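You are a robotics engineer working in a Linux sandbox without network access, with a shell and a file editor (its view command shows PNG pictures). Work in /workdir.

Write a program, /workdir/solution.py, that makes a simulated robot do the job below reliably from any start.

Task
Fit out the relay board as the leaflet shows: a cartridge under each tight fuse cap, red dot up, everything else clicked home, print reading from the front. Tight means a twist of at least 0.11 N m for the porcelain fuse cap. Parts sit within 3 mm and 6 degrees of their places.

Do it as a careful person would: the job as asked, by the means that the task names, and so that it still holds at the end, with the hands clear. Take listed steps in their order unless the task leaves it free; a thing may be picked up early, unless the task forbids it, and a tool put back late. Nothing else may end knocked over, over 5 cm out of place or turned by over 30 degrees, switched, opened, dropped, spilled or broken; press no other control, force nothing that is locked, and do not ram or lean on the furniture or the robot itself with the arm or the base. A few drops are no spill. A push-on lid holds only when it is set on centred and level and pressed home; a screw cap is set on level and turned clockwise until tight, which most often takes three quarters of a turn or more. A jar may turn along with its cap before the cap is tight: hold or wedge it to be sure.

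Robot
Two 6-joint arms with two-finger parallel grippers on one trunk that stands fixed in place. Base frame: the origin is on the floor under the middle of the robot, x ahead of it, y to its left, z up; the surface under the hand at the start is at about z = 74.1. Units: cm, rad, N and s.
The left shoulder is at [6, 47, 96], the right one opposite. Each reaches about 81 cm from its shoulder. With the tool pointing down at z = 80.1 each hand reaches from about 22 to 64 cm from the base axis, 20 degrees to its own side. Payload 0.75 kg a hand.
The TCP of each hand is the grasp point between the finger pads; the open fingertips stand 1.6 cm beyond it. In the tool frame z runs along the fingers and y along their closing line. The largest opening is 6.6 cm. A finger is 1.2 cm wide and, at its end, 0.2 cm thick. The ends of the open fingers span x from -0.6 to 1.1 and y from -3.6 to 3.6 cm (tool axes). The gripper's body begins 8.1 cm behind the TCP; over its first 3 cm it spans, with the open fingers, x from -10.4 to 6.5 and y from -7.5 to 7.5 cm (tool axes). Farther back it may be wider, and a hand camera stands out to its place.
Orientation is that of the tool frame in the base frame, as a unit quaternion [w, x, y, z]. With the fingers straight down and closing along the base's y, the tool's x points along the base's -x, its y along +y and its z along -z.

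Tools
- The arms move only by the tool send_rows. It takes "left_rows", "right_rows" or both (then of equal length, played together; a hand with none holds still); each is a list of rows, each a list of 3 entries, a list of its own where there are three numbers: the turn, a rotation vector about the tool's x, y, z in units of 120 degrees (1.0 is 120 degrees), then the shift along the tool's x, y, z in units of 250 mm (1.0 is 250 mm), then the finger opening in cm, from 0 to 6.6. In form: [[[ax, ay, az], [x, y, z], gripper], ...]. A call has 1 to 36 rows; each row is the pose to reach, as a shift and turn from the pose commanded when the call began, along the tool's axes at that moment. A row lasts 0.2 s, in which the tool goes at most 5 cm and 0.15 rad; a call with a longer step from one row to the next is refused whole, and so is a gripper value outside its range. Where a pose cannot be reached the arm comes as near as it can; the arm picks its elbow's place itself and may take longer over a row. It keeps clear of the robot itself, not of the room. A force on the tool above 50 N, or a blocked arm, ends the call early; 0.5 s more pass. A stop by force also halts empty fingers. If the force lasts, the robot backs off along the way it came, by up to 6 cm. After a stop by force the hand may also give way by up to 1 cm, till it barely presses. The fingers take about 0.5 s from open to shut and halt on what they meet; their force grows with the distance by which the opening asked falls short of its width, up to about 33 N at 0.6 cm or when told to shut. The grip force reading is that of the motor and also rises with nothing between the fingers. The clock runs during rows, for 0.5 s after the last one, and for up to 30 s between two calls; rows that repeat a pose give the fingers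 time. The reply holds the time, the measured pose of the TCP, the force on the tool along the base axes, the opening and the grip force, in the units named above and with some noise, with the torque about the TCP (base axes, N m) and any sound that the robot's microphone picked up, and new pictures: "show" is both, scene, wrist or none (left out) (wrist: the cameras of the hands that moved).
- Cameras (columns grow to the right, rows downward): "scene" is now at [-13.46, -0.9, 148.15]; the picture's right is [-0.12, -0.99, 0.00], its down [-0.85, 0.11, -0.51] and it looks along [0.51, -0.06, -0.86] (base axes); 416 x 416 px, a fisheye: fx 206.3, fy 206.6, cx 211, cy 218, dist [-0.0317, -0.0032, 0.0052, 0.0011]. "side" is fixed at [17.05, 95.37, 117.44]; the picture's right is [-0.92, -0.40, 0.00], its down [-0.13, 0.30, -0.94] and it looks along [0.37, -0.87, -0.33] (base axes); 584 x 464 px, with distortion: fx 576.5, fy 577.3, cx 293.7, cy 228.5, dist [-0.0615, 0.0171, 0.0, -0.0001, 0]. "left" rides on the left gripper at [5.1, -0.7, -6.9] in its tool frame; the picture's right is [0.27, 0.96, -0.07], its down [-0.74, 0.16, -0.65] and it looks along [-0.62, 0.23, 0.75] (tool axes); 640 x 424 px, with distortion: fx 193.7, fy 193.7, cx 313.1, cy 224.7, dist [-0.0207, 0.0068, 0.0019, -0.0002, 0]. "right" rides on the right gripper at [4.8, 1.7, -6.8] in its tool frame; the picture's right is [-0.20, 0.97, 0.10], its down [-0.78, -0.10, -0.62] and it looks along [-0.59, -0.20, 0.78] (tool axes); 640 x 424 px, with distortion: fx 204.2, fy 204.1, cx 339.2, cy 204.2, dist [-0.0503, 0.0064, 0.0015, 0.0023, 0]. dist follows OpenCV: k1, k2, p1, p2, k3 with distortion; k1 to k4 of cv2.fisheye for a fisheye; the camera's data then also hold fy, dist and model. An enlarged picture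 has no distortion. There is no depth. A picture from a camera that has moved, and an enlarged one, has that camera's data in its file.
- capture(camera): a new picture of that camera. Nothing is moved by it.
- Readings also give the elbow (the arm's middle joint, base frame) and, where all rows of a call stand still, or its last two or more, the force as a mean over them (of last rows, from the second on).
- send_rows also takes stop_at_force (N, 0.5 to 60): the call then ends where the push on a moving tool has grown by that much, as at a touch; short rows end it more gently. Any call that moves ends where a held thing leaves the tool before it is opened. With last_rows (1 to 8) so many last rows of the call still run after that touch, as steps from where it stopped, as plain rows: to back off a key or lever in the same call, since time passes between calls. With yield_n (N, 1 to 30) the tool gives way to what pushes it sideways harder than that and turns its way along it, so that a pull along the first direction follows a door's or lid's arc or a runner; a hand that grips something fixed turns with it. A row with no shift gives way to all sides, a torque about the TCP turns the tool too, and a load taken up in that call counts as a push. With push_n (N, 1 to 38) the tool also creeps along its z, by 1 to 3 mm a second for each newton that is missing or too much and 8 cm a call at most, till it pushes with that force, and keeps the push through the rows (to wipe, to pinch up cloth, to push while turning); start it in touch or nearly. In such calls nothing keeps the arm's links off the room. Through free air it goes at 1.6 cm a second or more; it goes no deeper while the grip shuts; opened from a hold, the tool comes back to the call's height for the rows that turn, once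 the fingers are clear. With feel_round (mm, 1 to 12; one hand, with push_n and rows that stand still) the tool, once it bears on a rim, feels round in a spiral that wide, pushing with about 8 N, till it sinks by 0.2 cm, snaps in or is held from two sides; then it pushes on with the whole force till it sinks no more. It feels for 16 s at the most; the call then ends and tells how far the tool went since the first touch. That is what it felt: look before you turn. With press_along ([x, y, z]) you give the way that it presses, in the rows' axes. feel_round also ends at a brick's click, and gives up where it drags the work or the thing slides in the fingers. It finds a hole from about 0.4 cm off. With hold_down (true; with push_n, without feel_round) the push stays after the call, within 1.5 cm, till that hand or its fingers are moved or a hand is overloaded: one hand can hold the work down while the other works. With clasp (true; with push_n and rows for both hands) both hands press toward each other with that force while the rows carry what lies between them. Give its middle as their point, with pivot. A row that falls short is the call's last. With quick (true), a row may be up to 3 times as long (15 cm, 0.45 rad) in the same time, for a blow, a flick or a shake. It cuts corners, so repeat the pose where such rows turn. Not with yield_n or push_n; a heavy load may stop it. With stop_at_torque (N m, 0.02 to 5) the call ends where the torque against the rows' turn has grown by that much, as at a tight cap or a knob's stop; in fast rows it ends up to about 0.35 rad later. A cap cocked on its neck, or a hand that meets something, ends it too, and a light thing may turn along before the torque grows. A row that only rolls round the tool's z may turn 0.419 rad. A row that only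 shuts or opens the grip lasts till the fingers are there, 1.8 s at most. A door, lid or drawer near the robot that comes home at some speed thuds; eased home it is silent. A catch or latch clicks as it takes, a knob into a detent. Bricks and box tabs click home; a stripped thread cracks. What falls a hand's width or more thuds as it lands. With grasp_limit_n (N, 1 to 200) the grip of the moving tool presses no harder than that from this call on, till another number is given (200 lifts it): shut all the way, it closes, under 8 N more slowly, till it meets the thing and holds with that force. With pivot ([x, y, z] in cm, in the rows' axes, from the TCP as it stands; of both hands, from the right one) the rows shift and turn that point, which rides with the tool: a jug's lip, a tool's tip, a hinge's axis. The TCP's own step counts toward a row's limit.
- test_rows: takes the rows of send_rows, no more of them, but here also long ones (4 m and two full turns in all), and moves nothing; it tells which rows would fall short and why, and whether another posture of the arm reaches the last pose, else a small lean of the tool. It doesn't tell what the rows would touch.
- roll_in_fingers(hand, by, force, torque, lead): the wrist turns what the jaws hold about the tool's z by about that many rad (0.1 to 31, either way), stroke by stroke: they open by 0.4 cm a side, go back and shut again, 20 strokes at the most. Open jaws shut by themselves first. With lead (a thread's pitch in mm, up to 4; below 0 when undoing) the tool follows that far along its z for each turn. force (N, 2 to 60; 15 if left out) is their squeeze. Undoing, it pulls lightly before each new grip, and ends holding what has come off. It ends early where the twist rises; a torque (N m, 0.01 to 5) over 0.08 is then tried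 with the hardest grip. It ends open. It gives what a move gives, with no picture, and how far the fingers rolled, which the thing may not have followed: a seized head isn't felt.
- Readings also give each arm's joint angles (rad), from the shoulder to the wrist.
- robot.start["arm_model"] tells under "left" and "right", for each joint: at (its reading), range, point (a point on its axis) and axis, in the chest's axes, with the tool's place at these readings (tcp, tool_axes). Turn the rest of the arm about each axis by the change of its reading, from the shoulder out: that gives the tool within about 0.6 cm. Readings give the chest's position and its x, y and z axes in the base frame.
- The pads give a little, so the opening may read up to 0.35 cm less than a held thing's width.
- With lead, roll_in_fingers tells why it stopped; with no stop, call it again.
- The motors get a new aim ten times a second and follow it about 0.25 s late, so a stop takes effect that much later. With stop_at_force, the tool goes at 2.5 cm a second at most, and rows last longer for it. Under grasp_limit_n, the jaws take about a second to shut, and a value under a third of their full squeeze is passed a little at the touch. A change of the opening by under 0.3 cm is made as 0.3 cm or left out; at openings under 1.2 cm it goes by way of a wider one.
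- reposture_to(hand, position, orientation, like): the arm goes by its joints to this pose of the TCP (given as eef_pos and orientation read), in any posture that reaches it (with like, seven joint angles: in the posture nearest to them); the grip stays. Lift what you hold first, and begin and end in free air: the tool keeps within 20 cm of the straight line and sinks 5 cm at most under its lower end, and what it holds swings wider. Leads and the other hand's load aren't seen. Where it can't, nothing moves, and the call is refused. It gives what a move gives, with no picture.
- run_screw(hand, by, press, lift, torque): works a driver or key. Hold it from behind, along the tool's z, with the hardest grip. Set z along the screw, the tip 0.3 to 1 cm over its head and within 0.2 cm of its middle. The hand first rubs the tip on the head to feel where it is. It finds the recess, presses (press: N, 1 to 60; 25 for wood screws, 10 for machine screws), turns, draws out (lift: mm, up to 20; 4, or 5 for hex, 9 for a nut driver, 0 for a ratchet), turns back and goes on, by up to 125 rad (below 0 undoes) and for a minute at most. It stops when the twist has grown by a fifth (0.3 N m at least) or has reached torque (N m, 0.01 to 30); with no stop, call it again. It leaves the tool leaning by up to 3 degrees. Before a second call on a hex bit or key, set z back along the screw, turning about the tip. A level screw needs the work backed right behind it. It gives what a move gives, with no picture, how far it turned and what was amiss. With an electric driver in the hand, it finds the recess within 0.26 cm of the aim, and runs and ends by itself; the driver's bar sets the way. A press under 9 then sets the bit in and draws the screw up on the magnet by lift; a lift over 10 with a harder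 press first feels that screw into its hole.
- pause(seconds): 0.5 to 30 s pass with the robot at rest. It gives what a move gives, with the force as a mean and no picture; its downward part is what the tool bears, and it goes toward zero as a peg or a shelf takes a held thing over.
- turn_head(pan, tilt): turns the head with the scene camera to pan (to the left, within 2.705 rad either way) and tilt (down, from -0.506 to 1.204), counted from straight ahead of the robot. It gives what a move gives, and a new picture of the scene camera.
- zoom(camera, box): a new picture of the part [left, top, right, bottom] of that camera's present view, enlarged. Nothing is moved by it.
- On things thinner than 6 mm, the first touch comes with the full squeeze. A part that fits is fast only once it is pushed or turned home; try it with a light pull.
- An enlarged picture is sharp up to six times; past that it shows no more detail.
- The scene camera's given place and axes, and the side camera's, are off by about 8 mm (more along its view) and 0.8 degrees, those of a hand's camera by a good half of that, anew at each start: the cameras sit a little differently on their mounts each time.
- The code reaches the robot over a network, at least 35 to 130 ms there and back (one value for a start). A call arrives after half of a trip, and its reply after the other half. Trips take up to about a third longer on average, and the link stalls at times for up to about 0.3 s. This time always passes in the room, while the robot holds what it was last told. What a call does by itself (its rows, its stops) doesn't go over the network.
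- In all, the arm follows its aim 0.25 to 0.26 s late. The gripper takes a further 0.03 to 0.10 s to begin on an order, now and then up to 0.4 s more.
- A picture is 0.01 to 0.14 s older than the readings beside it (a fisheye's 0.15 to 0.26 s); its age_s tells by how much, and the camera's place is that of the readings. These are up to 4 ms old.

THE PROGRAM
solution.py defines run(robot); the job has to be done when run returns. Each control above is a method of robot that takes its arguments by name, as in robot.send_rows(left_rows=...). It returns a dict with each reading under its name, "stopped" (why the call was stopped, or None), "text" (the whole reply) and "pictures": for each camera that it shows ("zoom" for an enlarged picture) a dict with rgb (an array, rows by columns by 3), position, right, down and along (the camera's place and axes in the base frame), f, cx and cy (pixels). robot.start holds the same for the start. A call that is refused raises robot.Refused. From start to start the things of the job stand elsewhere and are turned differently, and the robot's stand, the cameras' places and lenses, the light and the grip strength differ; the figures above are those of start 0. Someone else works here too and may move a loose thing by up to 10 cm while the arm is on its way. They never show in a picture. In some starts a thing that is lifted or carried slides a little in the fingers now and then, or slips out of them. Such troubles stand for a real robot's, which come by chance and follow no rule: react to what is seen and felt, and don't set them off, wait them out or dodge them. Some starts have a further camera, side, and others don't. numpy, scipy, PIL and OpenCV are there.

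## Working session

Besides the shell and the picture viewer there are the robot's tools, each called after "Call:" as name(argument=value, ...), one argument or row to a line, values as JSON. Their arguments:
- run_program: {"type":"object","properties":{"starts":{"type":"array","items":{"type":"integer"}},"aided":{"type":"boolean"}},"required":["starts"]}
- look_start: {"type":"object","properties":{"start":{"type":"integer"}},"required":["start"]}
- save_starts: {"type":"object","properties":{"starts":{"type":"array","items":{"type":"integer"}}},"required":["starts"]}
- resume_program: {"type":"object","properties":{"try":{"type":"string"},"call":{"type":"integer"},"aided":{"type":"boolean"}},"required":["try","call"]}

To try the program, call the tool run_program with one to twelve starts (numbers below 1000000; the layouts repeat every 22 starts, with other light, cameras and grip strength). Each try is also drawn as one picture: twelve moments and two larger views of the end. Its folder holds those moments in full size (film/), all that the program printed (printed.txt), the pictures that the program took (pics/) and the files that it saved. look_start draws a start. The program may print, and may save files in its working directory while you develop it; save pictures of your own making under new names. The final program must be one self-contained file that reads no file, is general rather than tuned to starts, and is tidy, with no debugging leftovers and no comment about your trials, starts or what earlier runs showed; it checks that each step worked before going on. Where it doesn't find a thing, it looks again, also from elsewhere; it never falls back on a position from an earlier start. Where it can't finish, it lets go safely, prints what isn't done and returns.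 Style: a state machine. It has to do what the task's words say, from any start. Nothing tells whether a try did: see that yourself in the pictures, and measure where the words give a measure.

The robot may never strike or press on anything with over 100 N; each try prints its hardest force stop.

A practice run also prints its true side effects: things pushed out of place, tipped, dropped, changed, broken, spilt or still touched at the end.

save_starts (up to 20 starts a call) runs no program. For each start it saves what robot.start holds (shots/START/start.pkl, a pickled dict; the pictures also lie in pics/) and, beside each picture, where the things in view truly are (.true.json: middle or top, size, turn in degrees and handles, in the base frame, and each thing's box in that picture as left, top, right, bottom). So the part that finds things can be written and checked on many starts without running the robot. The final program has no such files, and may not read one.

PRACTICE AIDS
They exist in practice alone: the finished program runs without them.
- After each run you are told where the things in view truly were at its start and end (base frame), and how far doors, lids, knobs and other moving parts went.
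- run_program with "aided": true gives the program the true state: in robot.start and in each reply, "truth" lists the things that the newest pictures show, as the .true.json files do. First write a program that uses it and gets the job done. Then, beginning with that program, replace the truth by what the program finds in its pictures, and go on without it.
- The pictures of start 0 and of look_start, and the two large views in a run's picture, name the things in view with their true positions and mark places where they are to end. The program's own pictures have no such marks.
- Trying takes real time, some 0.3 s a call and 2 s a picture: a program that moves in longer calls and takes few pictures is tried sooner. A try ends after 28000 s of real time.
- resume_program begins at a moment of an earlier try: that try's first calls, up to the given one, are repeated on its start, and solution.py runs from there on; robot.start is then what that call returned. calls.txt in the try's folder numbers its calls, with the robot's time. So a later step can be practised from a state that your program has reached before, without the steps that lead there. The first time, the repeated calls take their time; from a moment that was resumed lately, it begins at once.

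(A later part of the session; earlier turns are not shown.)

```bash
cd /workdir && dev/lg.sh 019_start20 1388 1452 100 | grep -vE "board|seen|push (15|22|29)" | head -24; dev/lg.sh 019_start19 1465 1490 130 | grep -vE "board|seen" | tail -9;  dev/lg.sh 019_start7 1015 1036 100 | grep -vE "board|seen" | tail -16; python tmp/v1.py 3 019_start20:1419 019_start7:1034 019_start19:1478 >/dev/null
```

```text
#1388 inspect timer fit right cost 1.30 tilt 40 [ 59.53 -13.84]
#1390 take
#1397 press
 push 8 h 0.21 [ 0.16 -0.08 -0.06 -0.21 0.23 0.3 ] F [ 0.92 0.89 11.68]
 #1400 send_rows: heard: snap
 push 3 h 0.05 [-0.51 -0.56 0.49 -0.54 0.41 0.18] F [6.14 2.72 8.41]
#1402 release
 #1404 send_rows: stopped in row 5 (right hand): the force on the tool passed its limit at 52 N (the
SETBACK stopped in row 5 (right hand): the force on the tool passed its limit at 52 N (the readings 
#1404 recover
#1407 survey
 missing [('fuse cap', 1)]
#1418 inspect timer fit right cost 1.36 tilt 40 [ 59.43 -13.83]
#1420 take
#1430 press
 push 8 h 0.10 [-0.82 0.25 -0.37 -0.01 0.38 -0.12] F [ 4.78 2.89 10.89]
 push 36 h 0.17 [-0.49 0.19 -0.1 -0.53 0.45 -0.17] F [14.31 6.35 39.33]
 push 3 h 0.13 [-0.82 -0.18 0.37 -0.38 0.49 -0.2 ] F [1.25 0.74 7.78]
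#1436 release
 #1438 send_rows: stopped in row 4 (right hand): the force on the tool passed its limit at 50 N (the
SETBACK stopped in row 4 (right hand): the force on the tool passed its limit at 50 N (the readings 
#1438 recover
#1441 survey
 missing [('fuse cap', 1)]
 push 8 h 0.30 [ 1.86 0.2 -0.1 -0.19 -0.18 -0.51] F [-1.6 0.39 14.93]
 push 15 h 0.31 [ 1.8 0.12 -0.02 -0.16 -0.07 -0.47] F [-0.8 -0.35 21.68]
 push 22 h 0.30 [ 1.68 -0.01 0.1 -0.23 -0.02 -0.5 ] F [-0.35 -0.88 28.19]
 push 29 h 0.29 [ 1.67 -0.22 0.12 -0.23 -0.01 -0.52] F [ 0.06 -0.61 37.28]
 #1487 send_rows: stopped in row 5 (left hand): the force on the tool passed its limit at 54 N (the readings are from after the st
SETBACK stopped in row 5 (left hand): the force on the tool passed its limit at 54 N (the readings are from after the stop); the c
#1487 recover
#1490 survey
 missing [('fuse cap', 2)]
#1019 carry
 hold [0.0 -0.4 -0.0 -0.0 -0.2 0.3] 0.73 0.74 w 3.13 3.21
#1022 align
 bring 2.21 at 2.30 [-0.37 0.27] F [ 1. 1.4 -1.2]
 hold [0.1 -0.0 0.3 -0.0 -0.2 0.0] 0.82 0.81 w 3.13 3.21
#1031 insert
#1033 press
 push 8 h 0.28 [-0.41 0.58 0.1 -0.13 0.15 -0.35] F [ 1.11 1.05 15.21]
 push 15 h 0.26 [-0.57 0.6 0.27 -0.05 0.25 -0.43] F [ 1.7 1.6 20.05]
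 push 22 h 0.25 [-0.57 0.48 0.11 -0.08 0.28 -0.43] F [ 3.26 2.87 29.09]
 push 29 h 0.24 [-0.41 0.68 0.02 -0.15 0.17 -0.33] F [ 5.47 5.01 31.83]
 push 36 h -0.80 [ 0.38 4.44 10.48 0.38 0.08 -1.05] F [ 9.17 9.36 26.69]
 push 3 h -0.80 [ 0.22 4.58 -0.02 0.68 -0.19 -0.88] F [-6.14 -7.51 11.31]
```

View /workdir/tmp/m.png

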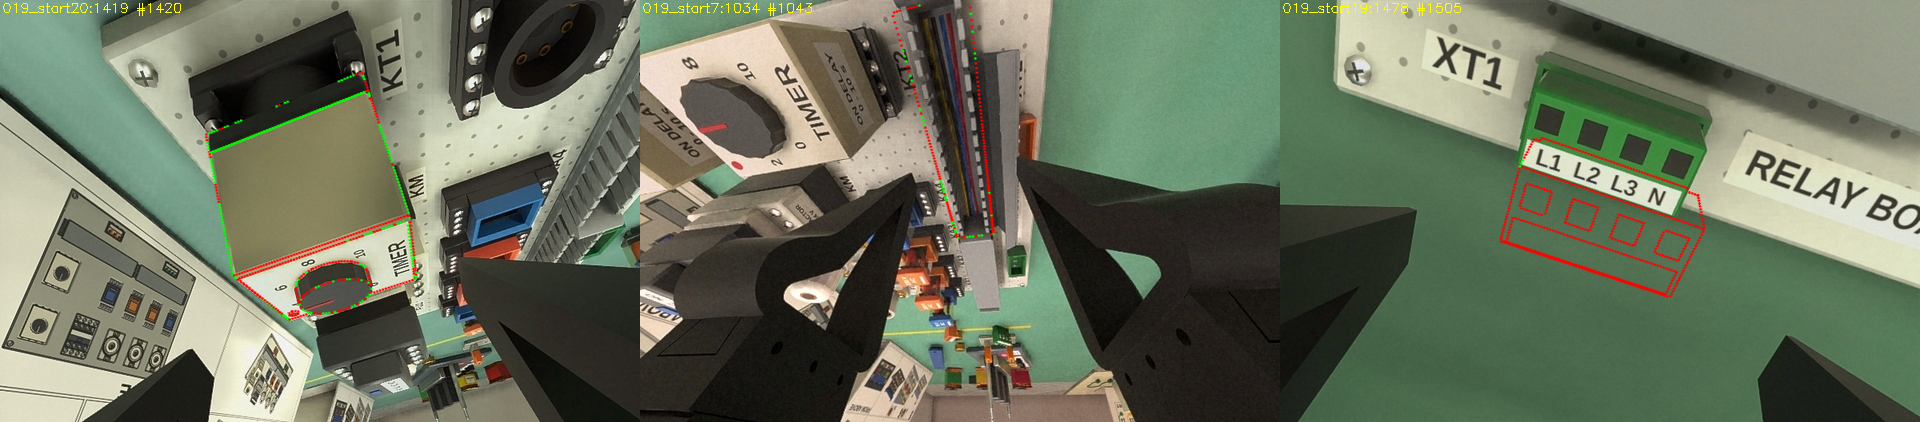

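```bash
cd /workdir && python - <<'E'
import glob,re,collections
R=collections.defaultdict(list)
for d in sorted(glob.glob('runs/01[789]*')):
    txt=open(d+'/log.txt').read()
    for blk in re.split(r'\n(?=#\d+ t\d+ r\d+ inspect)',txt)[1:]:
        if ' press' not in blk: continue
        name=' '.join(blk.split('cost')[0].split()[4:-2]);pre=blk.split(' release')[0]
        if 'snap' not in pre: continue
        a=re.findall(r'push (\d+) h (\S+)',pre.split('snap')[0]);e=re.findall(r'push 3 h (\S+)',pre)
        if a and e: R[name.split()[-1] if 'contact' not in name else 'aux'].append((round(float(a[-1][1])*100),a[-1][0],round(float(e[-1])*100),d.split('start')[1]))
for k,v in R.items(): v.sort();print(k,*(['%d/%s>%d@%s'%x for x in v] if k=='cover' else ['%d>%d'%x[::2] for x in v[::2]+v[-2:]]))
E
python - <<'E'
import sys;sys.path.insert(0,'/workdir/dev')
from lib import *
S=module('h');ims=[]
for run,n in(('019_start7',1022),('019_start7',1026),('019_start7',1029)):
    d=[d for d in snaps(run,S) if d.n>=n and hasattr(d,'view')][0];b=bench_of(d,S);v=d.get();v.name=str(d.n);p=b.parts[d.cur]
    ims.append(overlay(S,v,[(p.kind.shape,d.tool@d.hold)],1,[(S.fingers_shape(d.width),d.tool),*b.scene(p)]))
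d=[d for d in snaps('019_start18',S) if d.n>=795][0];ims[2]=cv2.resize(d.get().rgb[110:216,470:630],None,fx=4,fy=4,interpolation=cv2.INTER_CUBIC)*1.4
mont(ims,3)
E
```

```text
relay 10>-1 12>-8 16>-22 18>-10 20>-33 20>-5 21>-15 21>-3 23>-3 23>-5 24>-8 25>-3 27>-5 27>-4 27>-6 28>-3 29>-3 29>0 30>-4 30>-3 31>-2 31>-2 32>-2 33>-2 35>-3 36>1 36>6 38>1 38>5 40>3 38>11 40>3
cover -3/15>-14@14 -1/8>-9@11 0/15>-3@1 2/29>1@15 3/8>-7@16 5/15>-8@8 6/15>-5@20 7/15>0@14 7/8>-2@5 8/22>0@18 8/8>-2@11 8/8>0@15 10/15>-4@4 10/8>-1@13 18/22>-7@20
timer 2>-3 6>-1 8>0 10>1 12>-2 14>4 18>-4 32>-8 34>-5 35>-2 37>-4 40>-3 40>0 42>-19 43>-4 46>-3 47>-1 46>1 47>-1
aux -2>-6 9>2 11>-6 14>4 16>1 23>-7 16>7 23>-7
block 2>-3 4>-2 6>-1 6>-1 8>-3 9>-2 11>0 14>2 33>1 53>4 53>4 159>-9
```

View /workdir/tmp/m.png

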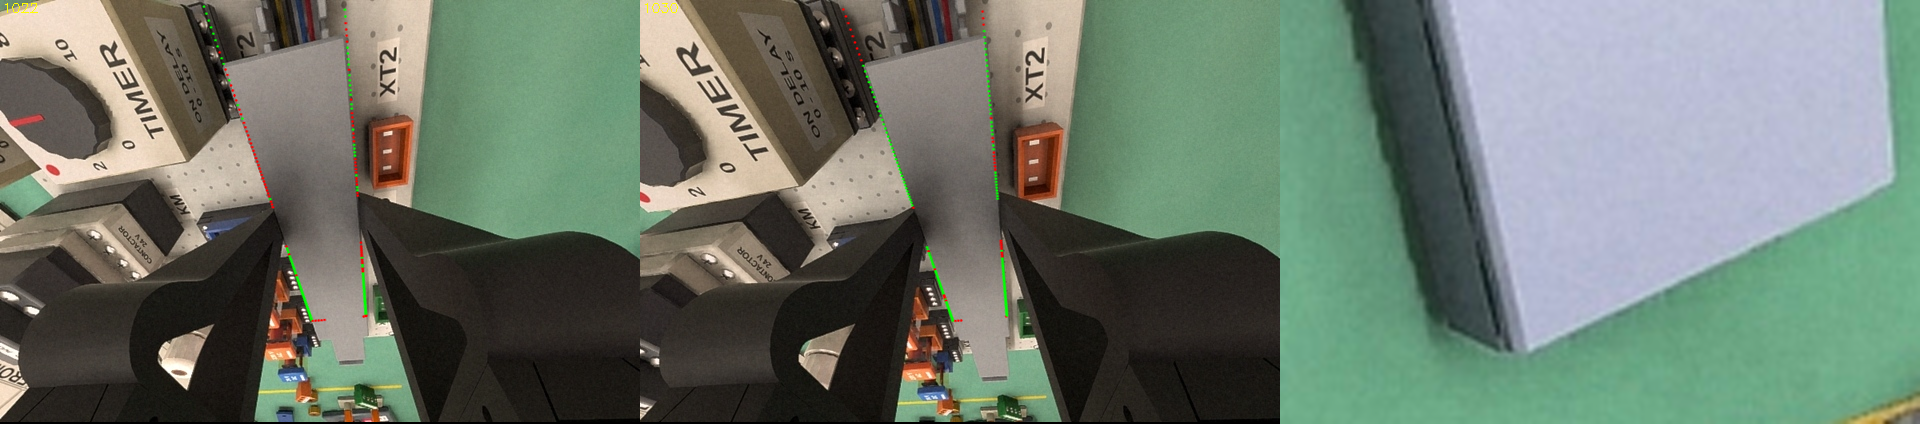

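```bash
cd /workdir && cat >> src/d_vision.py <<'E'


def slide_to_ends(view, shape, place, others):
    """A bar's long edges do not tell where its ends are: shifts it to where its plain top begins and ends."""
    step, half, tolerance = 0.04, shape.high[0], 0.3
    lengths = np.arange(-half - 4, half + 4, step)
    grid = np.stack(np.meshgrid(lengths, np.linspace(-0.7, 0.7, 9) * shape.high[1], shape.high[2]), -1)[:, :, 0]
    seen = apply(inv(view.camera) @ place, grid)
    pixels = view.project(seen)
    along = unit(np.gradient(pixels, axis=1))
    shown = view.inside(pixels, 3) & (seen[..., 2] > NEAR)
    shown &= sample(cv2.dilate(Drawing(view, others).nearness, np.ones((7, 7))), pixels) * (seen[..., 2] - 1) < 1
    smooth = cv2.GaussianBlur(view.rgb, (0, 0), 0.8)
    change = norm(sample(smooth, pixels + along) - sample(smooth, pixels - along), axis=2) * shown
    strength = np.log(np.maximum(np.median(change, 0) / 9, 1))
    strength *= (strength >= np.roll(strength, 1)) & (strength > np.roll(strength, -1))

    def merit(middle):
        ends = [(strength * (1 - ((lengths - end) / tolerance) ** 2)).max() for end in (middle - half, middle + half)]
        return sum(ends) - 2 * strength[np.abs(lengths - middle) < half - tolerance].sum() - 0.1 * abs(middle)

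    return place @ shift(max(np.arange(-3.6, 3.61, step), key=merit))
E
cat > tmp/i2.py <<'E'
import sys;sys.path.insert(0,'dev')
from lib import *
import collections
S=module('h');R=collections.defaultdict(list)
for run in sys.argv[1:]:
    L=open(f'runs/{run}/log.txt').read().split('\n');st=[(int(l.split()[0][1:]),l.split()[3]) for l in L if l.startswith('#')];out=[];last=None
    for d in snaps(run,S):
        if not hasattr(d,'view') or d.cur is None: continue
        n0,s=[(n,s) for n,s in st if n<d.n][-1];b=bench_of(d,S);p=b.parts[d.cur];o=[(S.fingers_shape(d.width),d.tool),*b.scene(p)];sh=p.kind.shape
        first=last!=n0;last=n0
        if p.kind.is_slender and s in('carry','align','inspect') and first:
            P=p.place if d.hold is None else d.tool@d.hold;v=d.get()
            if s=='inspect': P=S.recognise(v,p.kind,P,2,o)[1]
            out.append('%s%.1f'%(s[0],(S.inv(P)@S.slide_to_ends(v,sh,P,o))[0,3]))
        if s=='verify' and not first:
            v=d.get();P=p.place;dens=min(v.focal/S.norm((P-v.camera)[:3,3]),45/sh.radius)
            if 'cart' in p.kind.name: continue
            f,share=S.fit_edges([v.towards(p.middle,dens,sh.radius+1.5)],sh,P,P,S.spread(.1,.5),o,(4,2))
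            R[p.kind.name].append((round(share+S.locate(v,sh,f,.3,[0],o,dens)[0][0],2),share,run[9:]+':%d'%d.n))
    print(run,*out)
for k,v in R.items(): v.sort();print(k,len(v),'med',v[len(v)//2][0],*['%.2f/%.2f@%s'%x for x in v[:6]])
E
python tmp/i2.py 019_start{7,8,10,11,13,14,15,16,17,18,19,20}
```

```text
019_start7 i0.0 i0.1 i0.0 i-0.1 i-0.0 i-1.9 i-3.6 c0.0 i0.0 i0.0 c0.1 a0.0 i0.0 i0.0 i0.0 i0.0 i-0.2 i-0.2 i-2.0 c2.0 a2.0
019_start8 i0.0 c0.1 a0.5 i0.0 i0.0 i0.0 i0.0 i-0.0 i0.0 i0.0 i0.0 i0.0 i0.0 i0.0 i0.0
019_start10 i-0.3 i-0.3 i0.2 c0.4 a-0.1 i-0.2 i0.2 i0.0 i0.0 i0.0 i0.0 i0.0 i0.0 i0.0 i0.0 i0.0 i0.0 i0.0 i0.0 i0.0 i0.0 i0.0 i0.0 i0.0 i0.0 i-0.0
019_start11 i0.0 c0.1 i-0.0 c0.2 a0.0 i0.0 c0.0 a0.0
019_start13 i0.0 c-0.8 i-0.1 c0.2 a0.0 i0.0 i0.0 i-0.0 c3.0 a0.0
019_start14 i0.0 c0.0 i-0.0 c0.2 a-0.0 i0.0 i0.0 i0.0 c0.0 a0.0
019_start15 i0.1 c0.2 i-0.0 c0.0 a-0.0 i0.0 i0.0 i-0.0 c2.2 a0.0
019_start16 i0.0 c0.0 i-0.0 c0.0 a0.0 i0.0 i-0.0 i0.0 i0.0 c0.0 a0.0
019_start17 i0.0 i-0.1 i0.0 i0.0 c0.1 i-0.1 c0.0 a0.1 i-0.1 i0.0 i-0.0 i0.0 i0.0 i0.0 i-0.0 i0.0 i-0.2 c2.4 a-0.1
019_start18 i0.0 i-0.0 i-0.0 i0.0 i-0.0 c0.2 i0.0 c0.2 a0.0 i0.0 i-0.1 i0.0 i0.0 i0.0 i0.0 i1.4 i-0.0 i0.0 i-0.0 i0.0
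019_start19 i0.0 i-0.0 c0.1 i-0.2 c0.0 a0.1 i-0.2 i-0.0 i-0.0 i-0.0 i-0.0 i0.0 i-0.0 i0.0 i0.0 i-0.0 i0.0 i0.0
019_start20 i0.2 c0.0 a-0.1 i-0.1 i0.0 c1.4 a-0.1 i-0.2 c-0.1 a-0.5 i0.1 c-0.0 a0.0
fuse cap 24 med 1.36 1.20/0.60@20:1279 1.24/0.59@17:300 1.26/0.63@7:579 1.26/0.69@20:283 1.28/0.63@18:286 1.30/0.62@7:333
contact block 13 med 1.39 1.36/0.63@14:845 1.36/0.67@20:1336 1.37/0.69@19:916 1.38/0.59@13:903 1.38/0.63@17:578 1.38/0.64@18:538
timer 22 med 1.73 1.22/0.53@11:632 1.35/0.72@15:582 1.50/0.74@17:607 1.58/0.71@11:664 1.60/0.77@19:993 1.62/0.83@18:589
blue relay 24 med 1.52 1.35/0.64@8:1087 1.41/0.73@15:693 1.47/0.80@15:651 1.47/0.80@11:701 1.48/0.81@7:741 1.49/0.79@16:782
orange relay 23 med 1.64 1.34/0.68@20:1768 1.45/0.67@8:1185 1.52/0.78@20:1819 1.53/0.73@7:855 1.59/0.80@19:1118 1.61/0.75@16:816
duct cover 22 med 0.69 0.19/0.27@15:903 0.34/0.07@7:1044 0.46/0.67@20:1900 0.50/0.60@13:1285 0.50/0.63@11:861 0.55/0.69@14:1144
green terminal block 11 med 1.69 1.49/0.70@10:1217 1.60/0.79@14:1251 1.63/0.78@8:1489 1.64/0.80@18:1063 1.66/0.80@17:1098 1.69/0.82@20:2040
orange terminal block 12 med 1.62 1.53/0.67@19:1575 1.55/0.72@13:1344 1.57/0.74@16:1021 1.60/0.69@18:1110 1.60/0.76@7:1313 1.61/0.74@20:2087
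```

```bash
cd /workdir && cat > tmp/i3.py <<'E'
import sys;sys.path.insert(0,'dev')
from lib import *
S=module('h');ims=[]
if not os.path.exists('tmp/covers.pkl'):
    C=[]
    for run in sorted(os.path.basename(r) for r in glob.glob('runs/01[89]*')):
        L=open(f'runs/{run}/log.txt').read().split('\n');st=[(int(l.split()[0][1:]),l.split()[3],l) for l in L if l.startswith('#')];last=None
        for d in snaps(run,S):
            if not hasattr(d,'view') or d.cur is None: continue
            n0,s,l=[x for x in st if x[0]<d.n][-1];first=last!=n0;last=n0
            if d.parts[d.cur][0]==6 and 'drag' not in l and (first and s in('carry','align','inspect') or s=='verify' and not first): del d.get;C.append((run,s,d))
    pickle.dump(C,open('tmp/covers.pkl','wb'))
for run,s,d in pickle.load(open('tmp/covers.pkl','rb')):
    b=bench_of(d,S);p=b.parts[d.cur];o=[(S.fingers_shape(d.width),d.tool),*b.scene(p)];sh=p.kind.shape;v=S.View(cv2.imdecode(d.view[0],1),*d.view[1:])
    P=p.place if d.hold is None else d.tool@d.hold
    if s=='inspect': P=S.recognise(v,p.kind,P,2,o)[1]
    Q=S.slide_to_ends(v,sh,P,o);x=(S.inv(P)@Q)[0,3]
    if abs(x)>.35: v.name='%s:%d %s %.1f'%(run[9:],d.n,s,x);print(v.name,end=' | ');ims.append(cv2.resize(overlay(S,v,[(sh,Q)],1,o),None,fx=.75,fy=.75,interpolation=cv2.INTER_AREA))
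mont(ims[:12],4)
E
python tmp/i3.py
```

```text
10:804 carry 0.4 | 10:824 verify 0.5 | 13:1171 carry -0.8 | 13:1262 carry 3.0 | 15:869 carry 2.2 | 17:1051 carry 2.4 | 20:1866 carry 1.4 | 20:1930 align -0.5 | 7:871 inspect -1.9 | 7:873 inspect -3.6 | 7:1007 inspect -2.0 | 7:1022 carry 2.0 | 7:1030 align 2.0 | 7:1044 verify 0.7 | 8:1214 align 0.5 | 
```

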